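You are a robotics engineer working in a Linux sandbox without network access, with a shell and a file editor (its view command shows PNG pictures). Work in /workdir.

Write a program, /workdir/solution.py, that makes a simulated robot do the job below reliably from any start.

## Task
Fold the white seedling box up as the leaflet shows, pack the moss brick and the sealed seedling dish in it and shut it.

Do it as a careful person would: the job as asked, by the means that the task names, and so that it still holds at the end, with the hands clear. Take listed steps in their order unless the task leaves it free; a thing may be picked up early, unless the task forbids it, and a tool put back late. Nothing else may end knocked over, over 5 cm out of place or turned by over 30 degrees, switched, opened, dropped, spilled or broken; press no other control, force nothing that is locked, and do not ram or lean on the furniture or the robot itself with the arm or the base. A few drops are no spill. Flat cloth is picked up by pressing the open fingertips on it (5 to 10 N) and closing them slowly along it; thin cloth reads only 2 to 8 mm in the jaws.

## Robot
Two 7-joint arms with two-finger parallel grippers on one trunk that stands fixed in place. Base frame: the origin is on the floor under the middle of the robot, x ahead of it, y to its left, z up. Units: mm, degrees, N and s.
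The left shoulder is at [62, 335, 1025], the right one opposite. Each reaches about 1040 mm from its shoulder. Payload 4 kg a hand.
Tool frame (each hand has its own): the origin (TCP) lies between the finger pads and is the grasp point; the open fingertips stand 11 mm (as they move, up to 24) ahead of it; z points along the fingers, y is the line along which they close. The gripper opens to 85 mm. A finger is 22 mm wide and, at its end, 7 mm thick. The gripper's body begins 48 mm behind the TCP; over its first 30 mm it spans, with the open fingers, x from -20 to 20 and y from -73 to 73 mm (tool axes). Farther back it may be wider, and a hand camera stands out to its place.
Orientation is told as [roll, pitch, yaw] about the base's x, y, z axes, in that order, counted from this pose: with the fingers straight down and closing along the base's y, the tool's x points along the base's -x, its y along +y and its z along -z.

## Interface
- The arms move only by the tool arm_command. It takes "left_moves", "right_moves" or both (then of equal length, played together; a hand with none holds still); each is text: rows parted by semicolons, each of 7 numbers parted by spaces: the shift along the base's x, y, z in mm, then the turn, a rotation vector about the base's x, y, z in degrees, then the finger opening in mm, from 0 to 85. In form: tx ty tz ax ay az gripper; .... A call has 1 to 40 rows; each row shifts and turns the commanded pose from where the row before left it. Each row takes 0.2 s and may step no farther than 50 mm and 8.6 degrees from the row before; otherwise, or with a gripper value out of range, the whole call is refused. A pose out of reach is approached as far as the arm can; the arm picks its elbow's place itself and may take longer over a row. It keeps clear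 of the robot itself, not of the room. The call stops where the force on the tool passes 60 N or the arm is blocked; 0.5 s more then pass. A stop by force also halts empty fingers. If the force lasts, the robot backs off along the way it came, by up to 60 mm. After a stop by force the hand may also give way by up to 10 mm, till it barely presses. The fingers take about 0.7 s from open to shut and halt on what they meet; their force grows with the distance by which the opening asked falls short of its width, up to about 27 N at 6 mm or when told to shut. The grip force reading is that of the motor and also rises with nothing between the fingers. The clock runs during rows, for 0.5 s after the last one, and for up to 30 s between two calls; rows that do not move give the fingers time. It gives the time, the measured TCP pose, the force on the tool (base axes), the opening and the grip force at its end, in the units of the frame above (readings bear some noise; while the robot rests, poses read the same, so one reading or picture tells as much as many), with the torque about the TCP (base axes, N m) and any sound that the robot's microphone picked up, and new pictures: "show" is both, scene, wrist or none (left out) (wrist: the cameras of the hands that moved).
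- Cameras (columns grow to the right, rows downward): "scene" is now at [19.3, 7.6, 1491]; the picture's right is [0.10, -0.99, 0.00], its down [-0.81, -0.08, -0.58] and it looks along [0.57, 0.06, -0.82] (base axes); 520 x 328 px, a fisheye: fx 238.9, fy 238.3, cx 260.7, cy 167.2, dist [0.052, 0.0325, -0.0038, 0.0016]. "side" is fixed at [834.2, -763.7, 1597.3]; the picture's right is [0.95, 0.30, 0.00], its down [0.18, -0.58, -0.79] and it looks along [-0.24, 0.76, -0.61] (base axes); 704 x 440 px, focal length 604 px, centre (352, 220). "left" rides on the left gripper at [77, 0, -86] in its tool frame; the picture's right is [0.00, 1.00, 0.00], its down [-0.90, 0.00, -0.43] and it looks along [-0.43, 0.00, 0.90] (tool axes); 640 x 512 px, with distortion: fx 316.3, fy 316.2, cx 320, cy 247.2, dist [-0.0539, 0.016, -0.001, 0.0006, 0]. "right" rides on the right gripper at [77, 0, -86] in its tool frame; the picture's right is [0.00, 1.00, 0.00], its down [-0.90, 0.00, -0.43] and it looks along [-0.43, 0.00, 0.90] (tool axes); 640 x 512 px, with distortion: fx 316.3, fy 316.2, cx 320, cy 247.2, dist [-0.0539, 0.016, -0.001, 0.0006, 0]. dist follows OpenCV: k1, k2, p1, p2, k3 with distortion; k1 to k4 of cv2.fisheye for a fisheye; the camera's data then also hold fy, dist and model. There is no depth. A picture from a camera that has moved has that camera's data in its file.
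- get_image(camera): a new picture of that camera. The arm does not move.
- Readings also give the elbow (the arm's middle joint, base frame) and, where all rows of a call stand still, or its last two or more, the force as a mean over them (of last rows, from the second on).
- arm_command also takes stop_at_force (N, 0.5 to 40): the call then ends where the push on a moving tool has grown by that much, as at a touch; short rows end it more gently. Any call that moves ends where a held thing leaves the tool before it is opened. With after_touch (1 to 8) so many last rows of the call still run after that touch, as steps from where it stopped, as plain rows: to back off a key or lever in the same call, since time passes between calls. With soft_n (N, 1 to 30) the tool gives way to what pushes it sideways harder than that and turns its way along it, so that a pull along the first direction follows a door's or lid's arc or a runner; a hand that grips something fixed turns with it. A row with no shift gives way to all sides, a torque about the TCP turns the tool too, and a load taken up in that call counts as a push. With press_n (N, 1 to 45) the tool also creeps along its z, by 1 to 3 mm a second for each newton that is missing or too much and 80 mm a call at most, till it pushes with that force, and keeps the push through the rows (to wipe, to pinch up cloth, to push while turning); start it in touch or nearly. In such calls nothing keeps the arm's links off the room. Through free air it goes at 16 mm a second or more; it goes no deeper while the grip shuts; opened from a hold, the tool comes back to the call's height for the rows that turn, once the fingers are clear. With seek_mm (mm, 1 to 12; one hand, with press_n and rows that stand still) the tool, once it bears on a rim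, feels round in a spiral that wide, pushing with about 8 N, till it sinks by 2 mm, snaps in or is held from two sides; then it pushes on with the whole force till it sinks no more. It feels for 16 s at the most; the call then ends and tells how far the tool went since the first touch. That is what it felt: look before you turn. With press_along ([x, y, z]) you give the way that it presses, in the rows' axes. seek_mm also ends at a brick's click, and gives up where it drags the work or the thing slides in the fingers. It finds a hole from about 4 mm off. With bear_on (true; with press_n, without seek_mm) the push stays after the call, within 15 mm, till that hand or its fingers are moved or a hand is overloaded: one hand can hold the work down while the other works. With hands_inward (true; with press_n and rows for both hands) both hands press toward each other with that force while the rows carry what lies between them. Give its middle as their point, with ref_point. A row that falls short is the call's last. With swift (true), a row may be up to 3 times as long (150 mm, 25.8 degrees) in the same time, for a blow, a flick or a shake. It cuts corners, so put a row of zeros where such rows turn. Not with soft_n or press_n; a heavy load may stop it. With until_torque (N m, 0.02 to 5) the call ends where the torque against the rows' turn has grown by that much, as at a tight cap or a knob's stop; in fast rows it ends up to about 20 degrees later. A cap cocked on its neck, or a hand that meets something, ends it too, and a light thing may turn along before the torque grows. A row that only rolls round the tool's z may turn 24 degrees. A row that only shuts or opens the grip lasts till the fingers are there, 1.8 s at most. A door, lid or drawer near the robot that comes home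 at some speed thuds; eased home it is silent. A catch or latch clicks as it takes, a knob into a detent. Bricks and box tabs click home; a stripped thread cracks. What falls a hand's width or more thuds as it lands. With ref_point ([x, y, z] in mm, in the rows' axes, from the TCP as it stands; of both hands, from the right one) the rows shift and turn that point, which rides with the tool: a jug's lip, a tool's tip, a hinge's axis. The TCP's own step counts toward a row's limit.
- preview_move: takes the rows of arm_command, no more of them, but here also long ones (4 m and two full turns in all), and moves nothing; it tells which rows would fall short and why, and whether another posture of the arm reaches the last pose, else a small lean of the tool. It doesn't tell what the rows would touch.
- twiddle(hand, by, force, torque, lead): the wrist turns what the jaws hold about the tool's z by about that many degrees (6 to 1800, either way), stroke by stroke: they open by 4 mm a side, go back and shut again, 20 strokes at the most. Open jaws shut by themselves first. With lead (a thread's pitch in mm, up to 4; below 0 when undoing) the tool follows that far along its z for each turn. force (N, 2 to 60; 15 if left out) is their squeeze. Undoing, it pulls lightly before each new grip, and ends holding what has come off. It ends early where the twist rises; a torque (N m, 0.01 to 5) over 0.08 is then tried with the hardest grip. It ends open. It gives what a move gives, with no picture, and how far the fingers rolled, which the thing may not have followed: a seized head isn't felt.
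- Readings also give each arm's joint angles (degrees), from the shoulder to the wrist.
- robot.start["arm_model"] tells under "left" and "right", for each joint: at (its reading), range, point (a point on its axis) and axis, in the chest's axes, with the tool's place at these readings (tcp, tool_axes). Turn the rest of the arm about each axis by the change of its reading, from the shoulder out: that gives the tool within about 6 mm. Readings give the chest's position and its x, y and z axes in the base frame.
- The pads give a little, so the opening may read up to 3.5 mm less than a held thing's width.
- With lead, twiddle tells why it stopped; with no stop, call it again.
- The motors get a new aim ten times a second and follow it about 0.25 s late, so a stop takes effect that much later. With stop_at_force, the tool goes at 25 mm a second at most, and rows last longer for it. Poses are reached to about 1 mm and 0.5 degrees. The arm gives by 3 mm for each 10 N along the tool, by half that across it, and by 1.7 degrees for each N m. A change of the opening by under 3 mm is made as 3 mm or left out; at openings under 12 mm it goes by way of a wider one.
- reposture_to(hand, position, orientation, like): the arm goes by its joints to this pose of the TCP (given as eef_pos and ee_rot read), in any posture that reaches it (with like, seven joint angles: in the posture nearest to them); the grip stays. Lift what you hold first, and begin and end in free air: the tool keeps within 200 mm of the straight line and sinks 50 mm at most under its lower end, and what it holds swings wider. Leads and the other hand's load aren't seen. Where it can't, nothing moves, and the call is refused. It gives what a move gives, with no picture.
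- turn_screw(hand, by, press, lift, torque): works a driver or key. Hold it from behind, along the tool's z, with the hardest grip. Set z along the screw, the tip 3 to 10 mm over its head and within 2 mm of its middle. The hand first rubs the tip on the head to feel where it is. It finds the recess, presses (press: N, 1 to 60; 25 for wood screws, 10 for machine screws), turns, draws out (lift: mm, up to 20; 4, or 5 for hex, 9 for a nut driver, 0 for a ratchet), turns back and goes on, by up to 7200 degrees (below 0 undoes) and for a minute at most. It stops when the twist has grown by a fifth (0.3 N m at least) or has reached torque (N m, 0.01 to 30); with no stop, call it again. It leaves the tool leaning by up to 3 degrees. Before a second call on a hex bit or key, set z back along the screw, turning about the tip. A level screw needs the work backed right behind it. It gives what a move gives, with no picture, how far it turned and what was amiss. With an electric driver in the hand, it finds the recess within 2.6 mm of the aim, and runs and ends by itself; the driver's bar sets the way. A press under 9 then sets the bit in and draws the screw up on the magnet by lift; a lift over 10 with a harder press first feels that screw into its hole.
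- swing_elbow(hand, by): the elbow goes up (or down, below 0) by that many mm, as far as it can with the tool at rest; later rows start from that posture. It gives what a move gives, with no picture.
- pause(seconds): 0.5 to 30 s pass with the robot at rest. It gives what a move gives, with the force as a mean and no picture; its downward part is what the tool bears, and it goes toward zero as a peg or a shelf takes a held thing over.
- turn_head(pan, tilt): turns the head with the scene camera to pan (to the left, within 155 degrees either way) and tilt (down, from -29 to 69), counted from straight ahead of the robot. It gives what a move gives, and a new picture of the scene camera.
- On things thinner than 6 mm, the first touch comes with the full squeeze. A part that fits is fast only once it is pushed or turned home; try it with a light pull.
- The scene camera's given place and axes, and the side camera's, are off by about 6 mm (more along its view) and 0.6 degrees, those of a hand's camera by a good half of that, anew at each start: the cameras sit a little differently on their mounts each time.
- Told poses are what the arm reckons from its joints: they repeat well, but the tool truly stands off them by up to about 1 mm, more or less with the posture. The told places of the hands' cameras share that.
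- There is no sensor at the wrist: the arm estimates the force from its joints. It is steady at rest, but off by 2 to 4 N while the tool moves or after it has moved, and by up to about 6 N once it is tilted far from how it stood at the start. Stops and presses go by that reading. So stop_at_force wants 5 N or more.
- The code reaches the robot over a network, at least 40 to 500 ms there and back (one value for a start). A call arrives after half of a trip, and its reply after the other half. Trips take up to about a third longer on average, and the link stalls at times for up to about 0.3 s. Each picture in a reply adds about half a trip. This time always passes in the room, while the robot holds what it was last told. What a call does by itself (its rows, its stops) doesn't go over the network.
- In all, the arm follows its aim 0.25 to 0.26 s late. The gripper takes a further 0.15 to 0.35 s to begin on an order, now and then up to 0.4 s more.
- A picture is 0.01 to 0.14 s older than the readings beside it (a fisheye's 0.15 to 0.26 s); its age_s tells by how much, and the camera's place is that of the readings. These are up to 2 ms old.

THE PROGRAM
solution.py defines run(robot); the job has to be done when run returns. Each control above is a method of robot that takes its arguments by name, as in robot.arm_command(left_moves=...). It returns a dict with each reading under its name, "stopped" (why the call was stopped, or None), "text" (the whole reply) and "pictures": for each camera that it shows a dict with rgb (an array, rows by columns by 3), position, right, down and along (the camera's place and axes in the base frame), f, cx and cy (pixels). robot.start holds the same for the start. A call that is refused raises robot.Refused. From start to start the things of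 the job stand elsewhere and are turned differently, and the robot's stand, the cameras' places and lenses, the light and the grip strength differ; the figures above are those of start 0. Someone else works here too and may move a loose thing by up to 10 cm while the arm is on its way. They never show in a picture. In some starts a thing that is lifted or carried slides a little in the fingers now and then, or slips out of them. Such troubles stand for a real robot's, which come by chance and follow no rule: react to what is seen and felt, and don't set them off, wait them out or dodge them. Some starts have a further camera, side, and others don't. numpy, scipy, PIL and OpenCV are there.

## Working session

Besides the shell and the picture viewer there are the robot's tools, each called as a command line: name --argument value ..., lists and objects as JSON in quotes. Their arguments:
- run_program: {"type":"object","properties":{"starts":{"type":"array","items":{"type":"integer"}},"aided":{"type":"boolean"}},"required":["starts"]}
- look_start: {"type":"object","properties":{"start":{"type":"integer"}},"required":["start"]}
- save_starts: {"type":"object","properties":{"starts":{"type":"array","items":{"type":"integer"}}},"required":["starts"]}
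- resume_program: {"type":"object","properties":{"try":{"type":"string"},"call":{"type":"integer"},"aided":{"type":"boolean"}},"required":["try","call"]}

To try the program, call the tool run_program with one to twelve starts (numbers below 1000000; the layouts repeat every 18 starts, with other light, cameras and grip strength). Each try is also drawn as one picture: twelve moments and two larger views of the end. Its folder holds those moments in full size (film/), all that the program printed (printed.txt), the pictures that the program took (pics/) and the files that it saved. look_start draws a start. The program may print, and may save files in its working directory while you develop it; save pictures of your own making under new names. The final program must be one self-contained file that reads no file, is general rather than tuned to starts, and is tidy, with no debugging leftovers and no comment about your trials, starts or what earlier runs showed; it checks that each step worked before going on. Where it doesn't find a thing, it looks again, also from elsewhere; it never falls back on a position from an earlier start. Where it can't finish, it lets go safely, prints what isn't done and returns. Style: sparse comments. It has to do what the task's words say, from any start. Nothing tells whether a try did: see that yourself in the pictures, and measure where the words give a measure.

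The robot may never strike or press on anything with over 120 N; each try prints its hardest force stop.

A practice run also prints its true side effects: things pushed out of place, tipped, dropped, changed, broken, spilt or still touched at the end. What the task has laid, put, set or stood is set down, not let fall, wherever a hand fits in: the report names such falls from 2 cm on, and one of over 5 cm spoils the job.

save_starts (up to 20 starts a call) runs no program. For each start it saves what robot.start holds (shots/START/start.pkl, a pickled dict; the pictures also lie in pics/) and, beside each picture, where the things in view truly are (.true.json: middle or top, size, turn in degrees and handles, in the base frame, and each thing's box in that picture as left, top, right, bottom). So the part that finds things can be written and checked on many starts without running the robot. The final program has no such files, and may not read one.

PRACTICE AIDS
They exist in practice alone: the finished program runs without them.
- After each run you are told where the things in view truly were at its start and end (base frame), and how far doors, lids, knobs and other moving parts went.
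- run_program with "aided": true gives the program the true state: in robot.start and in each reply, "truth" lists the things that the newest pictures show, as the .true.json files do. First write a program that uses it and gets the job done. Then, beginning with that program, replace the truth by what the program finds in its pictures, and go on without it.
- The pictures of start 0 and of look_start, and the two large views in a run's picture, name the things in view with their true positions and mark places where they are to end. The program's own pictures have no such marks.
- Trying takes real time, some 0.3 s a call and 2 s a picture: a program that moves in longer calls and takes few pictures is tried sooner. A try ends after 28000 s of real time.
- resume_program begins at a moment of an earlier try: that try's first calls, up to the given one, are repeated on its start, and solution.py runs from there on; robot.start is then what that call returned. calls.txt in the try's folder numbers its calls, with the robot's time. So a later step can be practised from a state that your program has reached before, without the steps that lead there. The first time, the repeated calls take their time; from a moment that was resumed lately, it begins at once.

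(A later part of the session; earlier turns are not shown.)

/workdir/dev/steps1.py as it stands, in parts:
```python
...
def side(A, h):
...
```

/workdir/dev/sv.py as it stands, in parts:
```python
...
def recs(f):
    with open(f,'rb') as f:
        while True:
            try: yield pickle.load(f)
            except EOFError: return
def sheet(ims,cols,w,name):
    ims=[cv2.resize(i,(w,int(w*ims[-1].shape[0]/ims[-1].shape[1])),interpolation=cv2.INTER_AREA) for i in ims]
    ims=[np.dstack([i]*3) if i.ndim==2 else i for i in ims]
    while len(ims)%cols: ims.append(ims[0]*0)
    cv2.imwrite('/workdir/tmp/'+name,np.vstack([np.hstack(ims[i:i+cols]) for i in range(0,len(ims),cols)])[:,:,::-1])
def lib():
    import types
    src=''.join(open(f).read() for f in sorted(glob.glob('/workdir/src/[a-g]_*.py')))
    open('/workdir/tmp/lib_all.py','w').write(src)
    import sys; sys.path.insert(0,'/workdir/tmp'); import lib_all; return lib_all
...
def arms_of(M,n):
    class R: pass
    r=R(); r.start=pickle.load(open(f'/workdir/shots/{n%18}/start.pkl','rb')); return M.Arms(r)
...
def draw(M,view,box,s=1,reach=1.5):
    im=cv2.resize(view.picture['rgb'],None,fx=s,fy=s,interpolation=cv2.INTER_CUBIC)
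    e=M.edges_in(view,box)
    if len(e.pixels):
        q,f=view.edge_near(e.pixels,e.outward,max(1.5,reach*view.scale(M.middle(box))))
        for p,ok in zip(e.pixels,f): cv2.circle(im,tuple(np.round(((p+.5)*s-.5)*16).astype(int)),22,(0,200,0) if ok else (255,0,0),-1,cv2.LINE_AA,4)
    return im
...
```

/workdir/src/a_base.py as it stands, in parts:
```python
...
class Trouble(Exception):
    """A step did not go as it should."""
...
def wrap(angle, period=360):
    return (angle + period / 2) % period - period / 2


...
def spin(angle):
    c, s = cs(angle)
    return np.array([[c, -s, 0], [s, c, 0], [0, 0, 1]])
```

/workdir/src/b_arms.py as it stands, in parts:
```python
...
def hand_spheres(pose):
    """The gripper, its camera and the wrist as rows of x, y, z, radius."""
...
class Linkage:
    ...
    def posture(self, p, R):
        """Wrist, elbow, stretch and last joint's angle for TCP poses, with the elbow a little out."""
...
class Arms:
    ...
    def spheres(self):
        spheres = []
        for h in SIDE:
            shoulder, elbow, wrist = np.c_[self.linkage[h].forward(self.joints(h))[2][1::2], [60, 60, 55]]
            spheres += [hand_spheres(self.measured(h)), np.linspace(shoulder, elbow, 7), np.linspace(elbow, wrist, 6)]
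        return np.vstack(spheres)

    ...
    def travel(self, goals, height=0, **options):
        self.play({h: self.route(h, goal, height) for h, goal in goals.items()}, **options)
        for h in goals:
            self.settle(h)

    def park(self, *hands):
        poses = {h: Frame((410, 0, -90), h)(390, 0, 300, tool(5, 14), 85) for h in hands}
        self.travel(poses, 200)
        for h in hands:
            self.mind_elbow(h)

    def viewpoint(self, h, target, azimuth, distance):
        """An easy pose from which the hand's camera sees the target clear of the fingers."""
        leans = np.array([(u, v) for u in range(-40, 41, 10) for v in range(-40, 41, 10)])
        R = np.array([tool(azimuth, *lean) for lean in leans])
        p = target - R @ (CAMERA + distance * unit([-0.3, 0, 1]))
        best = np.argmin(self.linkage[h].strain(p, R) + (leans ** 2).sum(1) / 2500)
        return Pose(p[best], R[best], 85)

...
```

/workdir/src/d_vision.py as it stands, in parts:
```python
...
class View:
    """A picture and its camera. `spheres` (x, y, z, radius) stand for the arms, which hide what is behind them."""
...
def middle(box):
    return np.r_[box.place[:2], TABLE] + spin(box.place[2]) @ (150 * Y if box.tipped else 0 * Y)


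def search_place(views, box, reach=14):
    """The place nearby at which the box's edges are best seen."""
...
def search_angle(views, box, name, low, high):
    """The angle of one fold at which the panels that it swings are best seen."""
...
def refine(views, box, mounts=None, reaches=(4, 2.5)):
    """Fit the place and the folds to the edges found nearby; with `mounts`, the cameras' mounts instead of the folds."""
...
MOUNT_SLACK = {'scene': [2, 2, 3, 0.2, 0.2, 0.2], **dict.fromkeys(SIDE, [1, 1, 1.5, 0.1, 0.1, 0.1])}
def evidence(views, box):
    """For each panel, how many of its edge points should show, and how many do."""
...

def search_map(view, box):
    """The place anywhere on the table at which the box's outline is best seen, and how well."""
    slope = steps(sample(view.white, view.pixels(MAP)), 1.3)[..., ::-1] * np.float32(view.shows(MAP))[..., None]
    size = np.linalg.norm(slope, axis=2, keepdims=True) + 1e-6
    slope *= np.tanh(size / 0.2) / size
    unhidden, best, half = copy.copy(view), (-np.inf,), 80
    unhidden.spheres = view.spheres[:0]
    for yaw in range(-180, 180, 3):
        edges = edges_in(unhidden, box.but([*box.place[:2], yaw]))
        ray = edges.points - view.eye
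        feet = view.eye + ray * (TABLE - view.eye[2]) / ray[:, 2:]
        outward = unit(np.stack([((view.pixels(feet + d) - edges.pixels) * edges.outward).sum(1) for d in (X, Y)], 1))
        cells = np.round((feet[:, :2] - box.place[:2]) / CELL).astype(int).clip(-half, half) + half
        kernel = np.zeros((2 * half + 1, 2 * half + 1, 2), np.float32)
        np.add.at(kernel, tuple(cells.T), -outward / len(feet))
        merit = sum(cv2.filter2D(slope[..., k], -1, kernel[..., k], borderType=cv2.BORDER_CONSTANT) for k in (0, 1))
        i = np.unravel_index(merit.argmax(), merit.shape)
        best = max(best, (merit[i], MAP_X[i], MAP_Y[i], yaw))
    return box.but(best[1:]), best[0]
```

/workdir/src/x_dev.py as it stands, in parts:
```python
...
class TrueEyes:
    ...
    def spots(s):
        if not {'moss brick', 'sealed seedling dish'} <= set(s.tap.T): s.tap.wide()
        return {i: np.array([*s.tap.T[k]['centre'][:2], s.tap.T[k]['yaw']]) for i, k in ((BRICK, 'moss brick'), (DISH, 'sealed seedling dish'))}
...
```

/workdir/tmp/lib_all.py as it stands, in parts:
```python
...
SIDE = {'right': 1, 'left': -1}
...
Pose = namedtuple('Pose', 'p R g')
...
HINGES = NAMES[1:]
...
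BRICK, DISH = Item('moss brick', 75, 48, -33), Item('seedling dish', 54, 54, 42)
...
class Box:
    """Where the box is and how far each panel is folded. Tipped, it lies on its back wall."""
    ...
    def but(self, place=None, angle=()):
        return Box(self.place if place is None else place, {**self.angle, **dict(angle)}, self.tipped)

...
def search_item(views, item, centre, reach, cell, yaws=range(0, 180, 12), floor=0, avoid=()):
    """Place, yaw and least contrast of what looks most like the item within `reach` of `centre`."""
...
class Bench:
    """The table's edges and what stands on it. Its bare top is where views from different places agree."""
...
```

View /workdir/tmp/a.png

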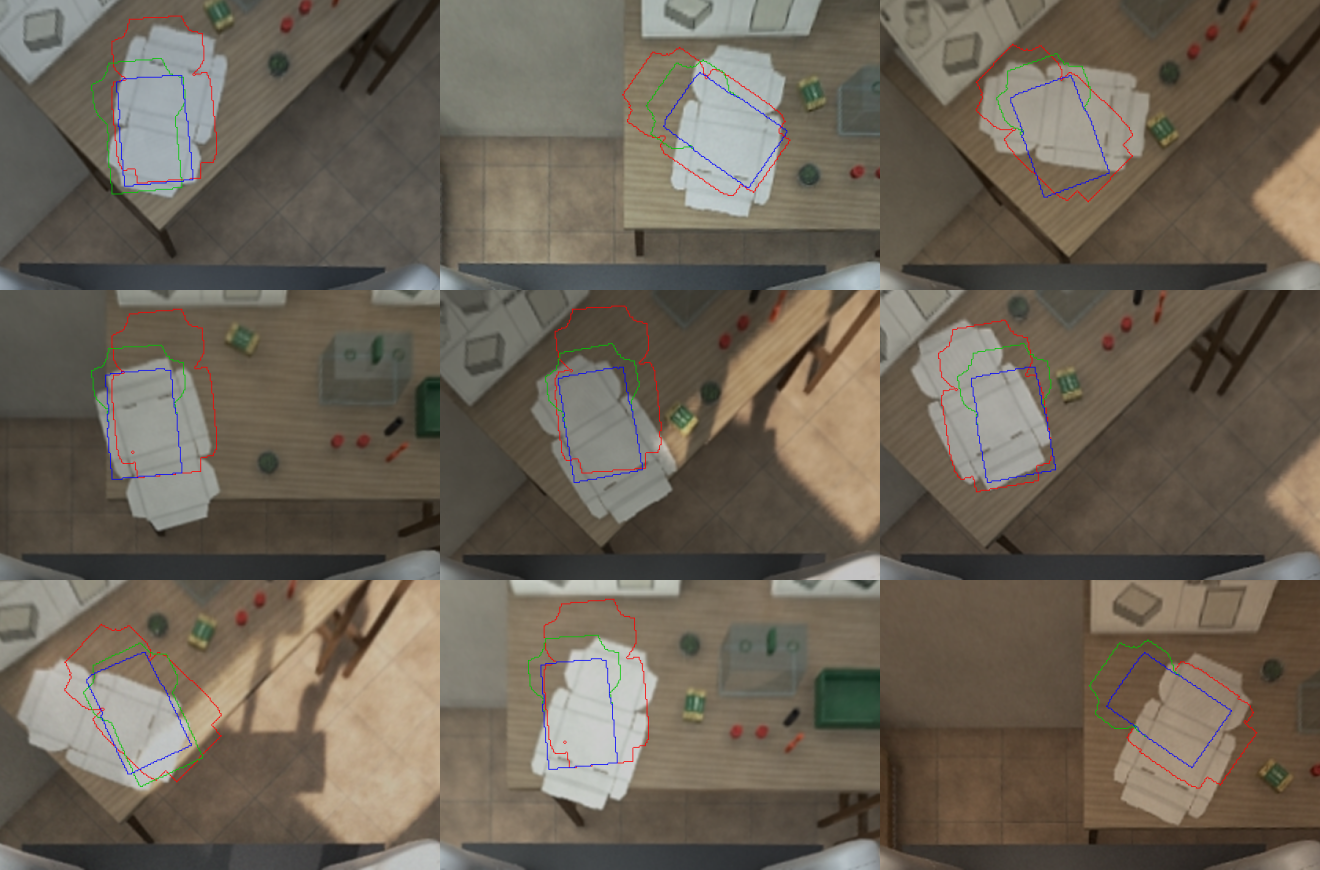

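```bash
cd /workdir && cat > src/d_xeyes.py <<'E'


# ---------------------------------------------------------------- keeping track

CALIBRATION_TOUR = (-70, 420), (20, 320), (110, 320)  # the camera's azimuth and distance
SHORT_TOUR = (-20, 340), (110, 340)


def shifted_by(before, after):
    """The farthest that a corner of the tray has gone."""
    return np.linalg.norm(middle(after) - middle(before)) + 1.9 * abs(wrap(after.place[2] - before.place[2]))


class Eyes:
    """Knows where the box is, and the items that are not packed yet."""

    def __init__(self, arms):
        self.arms, self.robot = arms, arms.robot
        self.mounts = {name: np.zeros(6) for name in MOUNT_SLACK}
        self.box, self.bench, self.spots = Box((500, 0, -90)), None, {}

    def view(self, name):
        picture = self.robot.get_image(camera=name)['pictures'][name]
        return View(name, picture, self.arms.spheres(), self.mounts[name])

    def head_views(self):
        """With the hands out of the way: ahead, then to either side."""
        self.arms.park(*SIDE)
        for pan in (0, -40, 40):
            picture = self.robot.turn_head(pan=pan, tilt=55)['pictures']['scene']
            yield View('scene', picture, self.arms.spheres(), self.mounts['scene'])

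    def spot_box(self):
        ways = (False, True) if self.box.angle['back'] > 15 and self.box.angle['lid'] < 60 else (False,)
        for view in self.head_views():
            box, merit = max((search_map(view, Box(self.box.place, self.box.angle, tipped)) for tipped in ways),
                             key=lambda found: found[1])
            if merit > 0.4:
                return view, box
        raise Trouble('the box is not to be seen')

    def tour(self, target, stops):
        views = []
        for h in SIDE:
            for azimuth, distance in stops:
                self.arms.travel({h: self.arms.viewpoint(h, target, SIDE[h] * azimuth, distance)}, 200)
                views.append(self.view(h))
            self.arms.park(h)
        return views

    def survey(self):
        """Find the flat blank, calibrate the cameras on it, and map the table."""
        head, box = self.spot_box()
        views = [head, *self.tour(middle(box) + spin(box.place[2]) @ (40 * Y), CALIBRATION_TOUR)]
        for view in views:
            alone = refine([view], box, reaches=(14, 8, 4))
            if shifted_by(box, alone) > 20 or not confirmed([view], alone):
                raise Trouble('the box has been moved')
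        mounts = dict(self.mounts)
        box = refine(views, box, mounts, (14, 8, 4, 2))
        if not confirmed(views, box, 0.8):
            raise Trouble('the box has been moved')
        self.box, self.mounts, self.spots = box, mounts, {}
        for item, seen_in in ((BRICK, views[:1]), (DISH, views)):
            self.spots[item] = search_item(seen_in, item, np.array([550, -100]), 600, 4, avoid=self.spots.values())[0]
        self.bench = Bench(views, box, self.spots)

    def fit(self, views, box, unknown, reach):
        box = search_place(views, box, reach)
        for name in HINGES:
            angle = box.angle[name]
            if name in unknown:
                box = search_angle(views, box, name, 0, 130)
            elif angle > 6:
                box = search_angle(views, box, name, angle - 15, angle + 15)
        box = refine(views, box)
        if not confirmed(views, box):
            raise Trouble('the box is not as expected')
        self.box = box

    def look(self, hands, expected):
        """Measure the box anew. `expected` has the angles that some folds should have by now."""
        self.box = self.box.but(angle=expected)
        self.fit([self.view(h) for h in hands], self.box, expected, 14)

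    def relocate(self):
        _, box = self.spot_box()
        self.fit(self.tour(middle(box), SHORT_TOUR), box, HINGES, 14)
E
cat >> src/d_vision.py <<'E'
E
python3 - <<'E'
import re
p='/workdir/src/d_vision.py'; s=open(p).read()
s=s.replace('''def search_map(view, box):''','''def confirmed(views, box, share=0.6):
    due, seen = evidence(views, box)
    return seen.sum() > share * due.sum() + 10


def search_map(view, box):''')
open(p,'w').write(s)
E
cat > tmp/tr.py <<'E'
import sys,time; sys.path.insert(0,'/workdir/dev')
from sv import *
M=lib()
for f in sorted(glob.glob('/workdir/runs/0*/looks.pkl')):
    R=list(recs(f)); print(f,len(R),[ (r['n'],list(r['pics'])[0][0]*len(r['pics']),list(r['expected'])) for r in R])
E
python3 tmp/tr.py
```

```text
/workdir/runs/058_start13/looks.pkl 2 [(5, 'rr', []), (8, 'rr', [])]
/workdir/runs/060_start13/looks.pkl 20 [(5, 'rr', []), (8, 'rr', []), (16, 'rr', []), (19, 'rr', []), (23, 'r', []), (30, 'r', ['right side']), (33, 'rr', []), (37, 'l', []), (44, 'l', ['left side']), (47, 'rr', []), (51, 'r', []), (56, 'r', ['right front ear', 'right back ear']), (59, 'rr', []), (63, 'l', []), (68, 'l', ['left front ear', 'left back ear']), (71, 'rr', []), (76, 'rr', []), (85, 'rr', ['front', 'inner', 'top']), (88, 'rr', []), (94, 'r', ['left side', 'right side', 'front'])]
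/workdir/runs/061_start13/looks.pkl 8 [(3, 'rr', []), (7, 'r', []), (14, 'r', ['right side']), (17, 'rr', []), (21, 'l', []), (28, 'l', ['left side']), (31, 'rr', []), (35, 'r', [])]
/workdir/runs/062_start13/looks.pkl 17 [(3, 'rr', []), (7, 'r', []), (14, 'r', ['right side']), (17, 'rr', []), (21, 'l', []), (28, 'l', ['left side']), (31, 'rr', []), (35, 'r', []), (40, 'r', ['right front ear', 'right back ear']), (43, 'rr', []), (47, 'l', []), (52, 'l', ['left front ear', 'left back ear']), (55, 'rr', []), (60, 'rr', []), (92, 'rr', ['front', 'inner', 'top']), (95, 'rr', []), (101, 'r', ['left side', 'right side', 'front'])]
/workdir/runs/063_start13/looks.pkl 12 [(3, 'rr', []), (7, 'r', []), (12, 'r', ['right front ear', 'right back ear']), (15, 'rr', []), (19, 'l', []), (24, 'l', ['left front ear', 'left back ear']), (27, 'rr', []), (32, 'rr', []), (37, 'r', ['inner']), (63, 'rr', ['front', 'inner', 'top']), (66, 'rr', []), (72, 'r', ['left side', 'right side', 'front'])]
/workdir/runs/064_start13/looks.pkl 3 [(3, 'rr', []), (9, 'r', ['left side', 'right side', 'front']), (61, 'rr', ['front', 'top', 'inner'])]
```

```bash
cd /workdir && cat > tmp/tr.py <<'E'
import sys,time; sys.path.insert(0,'/workdir/dev')
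from sv import *
M=lib(); A=arms_of(M,13)
def views(r,mounts):
    S=[]
    for h in M.SIDE:
        P=M.Pose(*r['aim'][h]); w,e,_,_=A.linkage[h].posture(P.p,P.R)
        S+=[M.hand_spheres(P),np.linspace(np.r_[e,60],np.r_[w,55],6)]
    return [M.View(h,{**p,'rgb':cv2.imdecode(p['rgb'],1)},np.vstack(S),mounts[h]) for h,p in r['pics'].items()]
R={k:list(recs(f'/workdir/runs/0{k}_start13/looks.pkl')) for k in (60,63,64)}
mounts={k:np.zeros(6) for k in M.SIDE}
r=R[60]; V=views(r[2],mounts)+views(r[3],mounts)
b=M.refine(V,M.Box(r[3]['true'][0]),mounts,(8,4,2)); print(b.place-r[3]['true'][0],mounts)
E=M.Eyes(A); ims=[]
rng=np.random.default_rng(0)
for r in R[60][:9]+R[63]+R[64]:
    V=views(r,mounts); pl,tp,ang=r['prior']; T=M.Box(r['true'][0],{**ang,**r['true'][2]},r['true'][1])
    b=M.Box(pl+rng.normal(size=3)*[2,2,1],ang,tp).but(angle=r['expected']); t0=time.time()
    try: E.fit(V,b,r['expected'],14); ok=''
    except M.Trouble as e: ok=str(e)
    b=E.box; due,seen=M.evidence(V,b)
    print(r['n'],len(V),(b.place-T.place).round(1),'%d/%d'%(seen.sum(),due.sum()),{k:(round(b.angle[k]),round(T.angle[k])) for k in M.HINGES if abs(b.angle[k]-T.angle[k])>3},ok,'%.1fs'%(time.time()-t0))
    ims+=[draw(M,v,b) for v in V]
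sheet(ims[-16:],4,420,'a.png')
E
python3 tmp/tr.py
```

```text
[0.01 0.27 0.24] {'right': array([ 2.64, -2.13,  3.9 ,  0.08,  0.04,  0.02]), 'left': array([-1.06,  1.67, -7.7 , -0.09, -0.24,  0.  ])}
5 2 [ 0.1 -0.  -0.4] 533/533 {}  0.3s
8 2 [-0.4  0.3 -0.4] 391/400 {}  0.3s
16 2 [0.1 0.4 0.2] 405/415 {}  0.3s
19 2 [0.1 0.  0.3] 354/358 {}  0.2s
23 1 [ 0.2 -0.6  0.4] 176/179 {}  0.2s
30 1 [-0.6 -0.1  0.4] 147/161 {'right side': (121, 68)}  0.3s
33 2 [-1.   0.1  0.2] 367/398 {'right side': (73, 68)}  0.3s
37 1 [-0.9  0.3  0.1] 163/165 {}  0.2s
44 1 [-0.2  0.3  0.2] 198/211 {}  0.3s
3 2 [0.2 0.1 0.4] 380/464 {'right side': (57, 69)}  0.4s
7 1 [0.1 1.1 0.2] 162/192 {'right side': (53, 69)}  0.2s
12 1 [-0.3 -0.5  0.4] 191/193 {}  0.3s
15 2 [-0.9 -0.2  0.2] 399/414 {}  0.4s
19 1 [-0.5  0.2  0.3] 212/226 {}  0.2s
24 1 [-0.4  0.7  0.2] 185/188 {}  0.4s
27 2 [-0.4 -1.   0.5] 285/306 {'right side': (63, 57)}  0.5s
32 2 [ 0.1 -1.8  0.3] 172/178 {'right back ear': (90, 86)}  0.4s
37 1 [-1.5 -2.3  0.1] 53/55 {'inner': (22, 19)}  0.3s
63 2 [-0.6 -0.3  0.4] 232/282 {'right side': (65, 57)}  1.2s
66 2 [-0.5  1.4  0.1] 375/401 {}  0.6s
72 1 [-0.9  0.6 -0.6] 143/153 {'left side': (95, 92)}  0.6s
3 2 [-0.5  1.5  0.1] 392/411 {}  0.6s
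9 1 [-0.   1.1 -0.5] 134/153 {'right back ear': (90, 82)}  0.6s
61 2 [ 1.   1.7 -0.6] 313/363 {'top': (86, 90), 'inner': (109, 89), 'right front ear': (83, 90), 'right back ear': (89, 86), 'left front ear': (80, 90)}  1.1s
```

```bash
cd /workdir && cat >> tmp/tr.py <<'E'
sheet([ims[i] for i in (9,10,15,17)]+[ims[-2],ims[-1]],3,600,'a.png')
print(R[63][0]['true'],R[63][0]['prior'],R[63][0]['fresh'])
E
python3 tmp/tr.py | tail -1
```

```text
(array([458., 120., -82.]), False, {'right side': 69.3, 'left side': 69.9, 'right back ear': -1.2, 'right front ear': -1.2, 'front': 0.2, 'back': 0.0, 'left back ear': -1.1, 'left front ear': -1.0, 'top': -0.0, 'inner': -0.0, 'lid': -0.0, 'right wing': 0.1}) (array([458., 120., -82.]), False, {'floor': 0.0, 'front': 0.2, 'top': -0.0, 'inner': -0.0, 'back': 0.0, 'lid': -0.0, 'flap': 0.0, 'right side': 69.3, 'right front ear': -1.2, 'right back ear': -1.2, 'right wing': 0.1, 'left side': 69.9, 'left front ear': -1.0, 'left back ear': -1.1, 'left wing': 0.0}) {'', 'left back ear', 'inner', 'front', 'top', 'sealed seedling dish', 'left side', 'right front ear', 'back', 'inside', 'left front ear', 'right wing', 'right back ear', 'lid', 'right side', 'moss brick'}
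```

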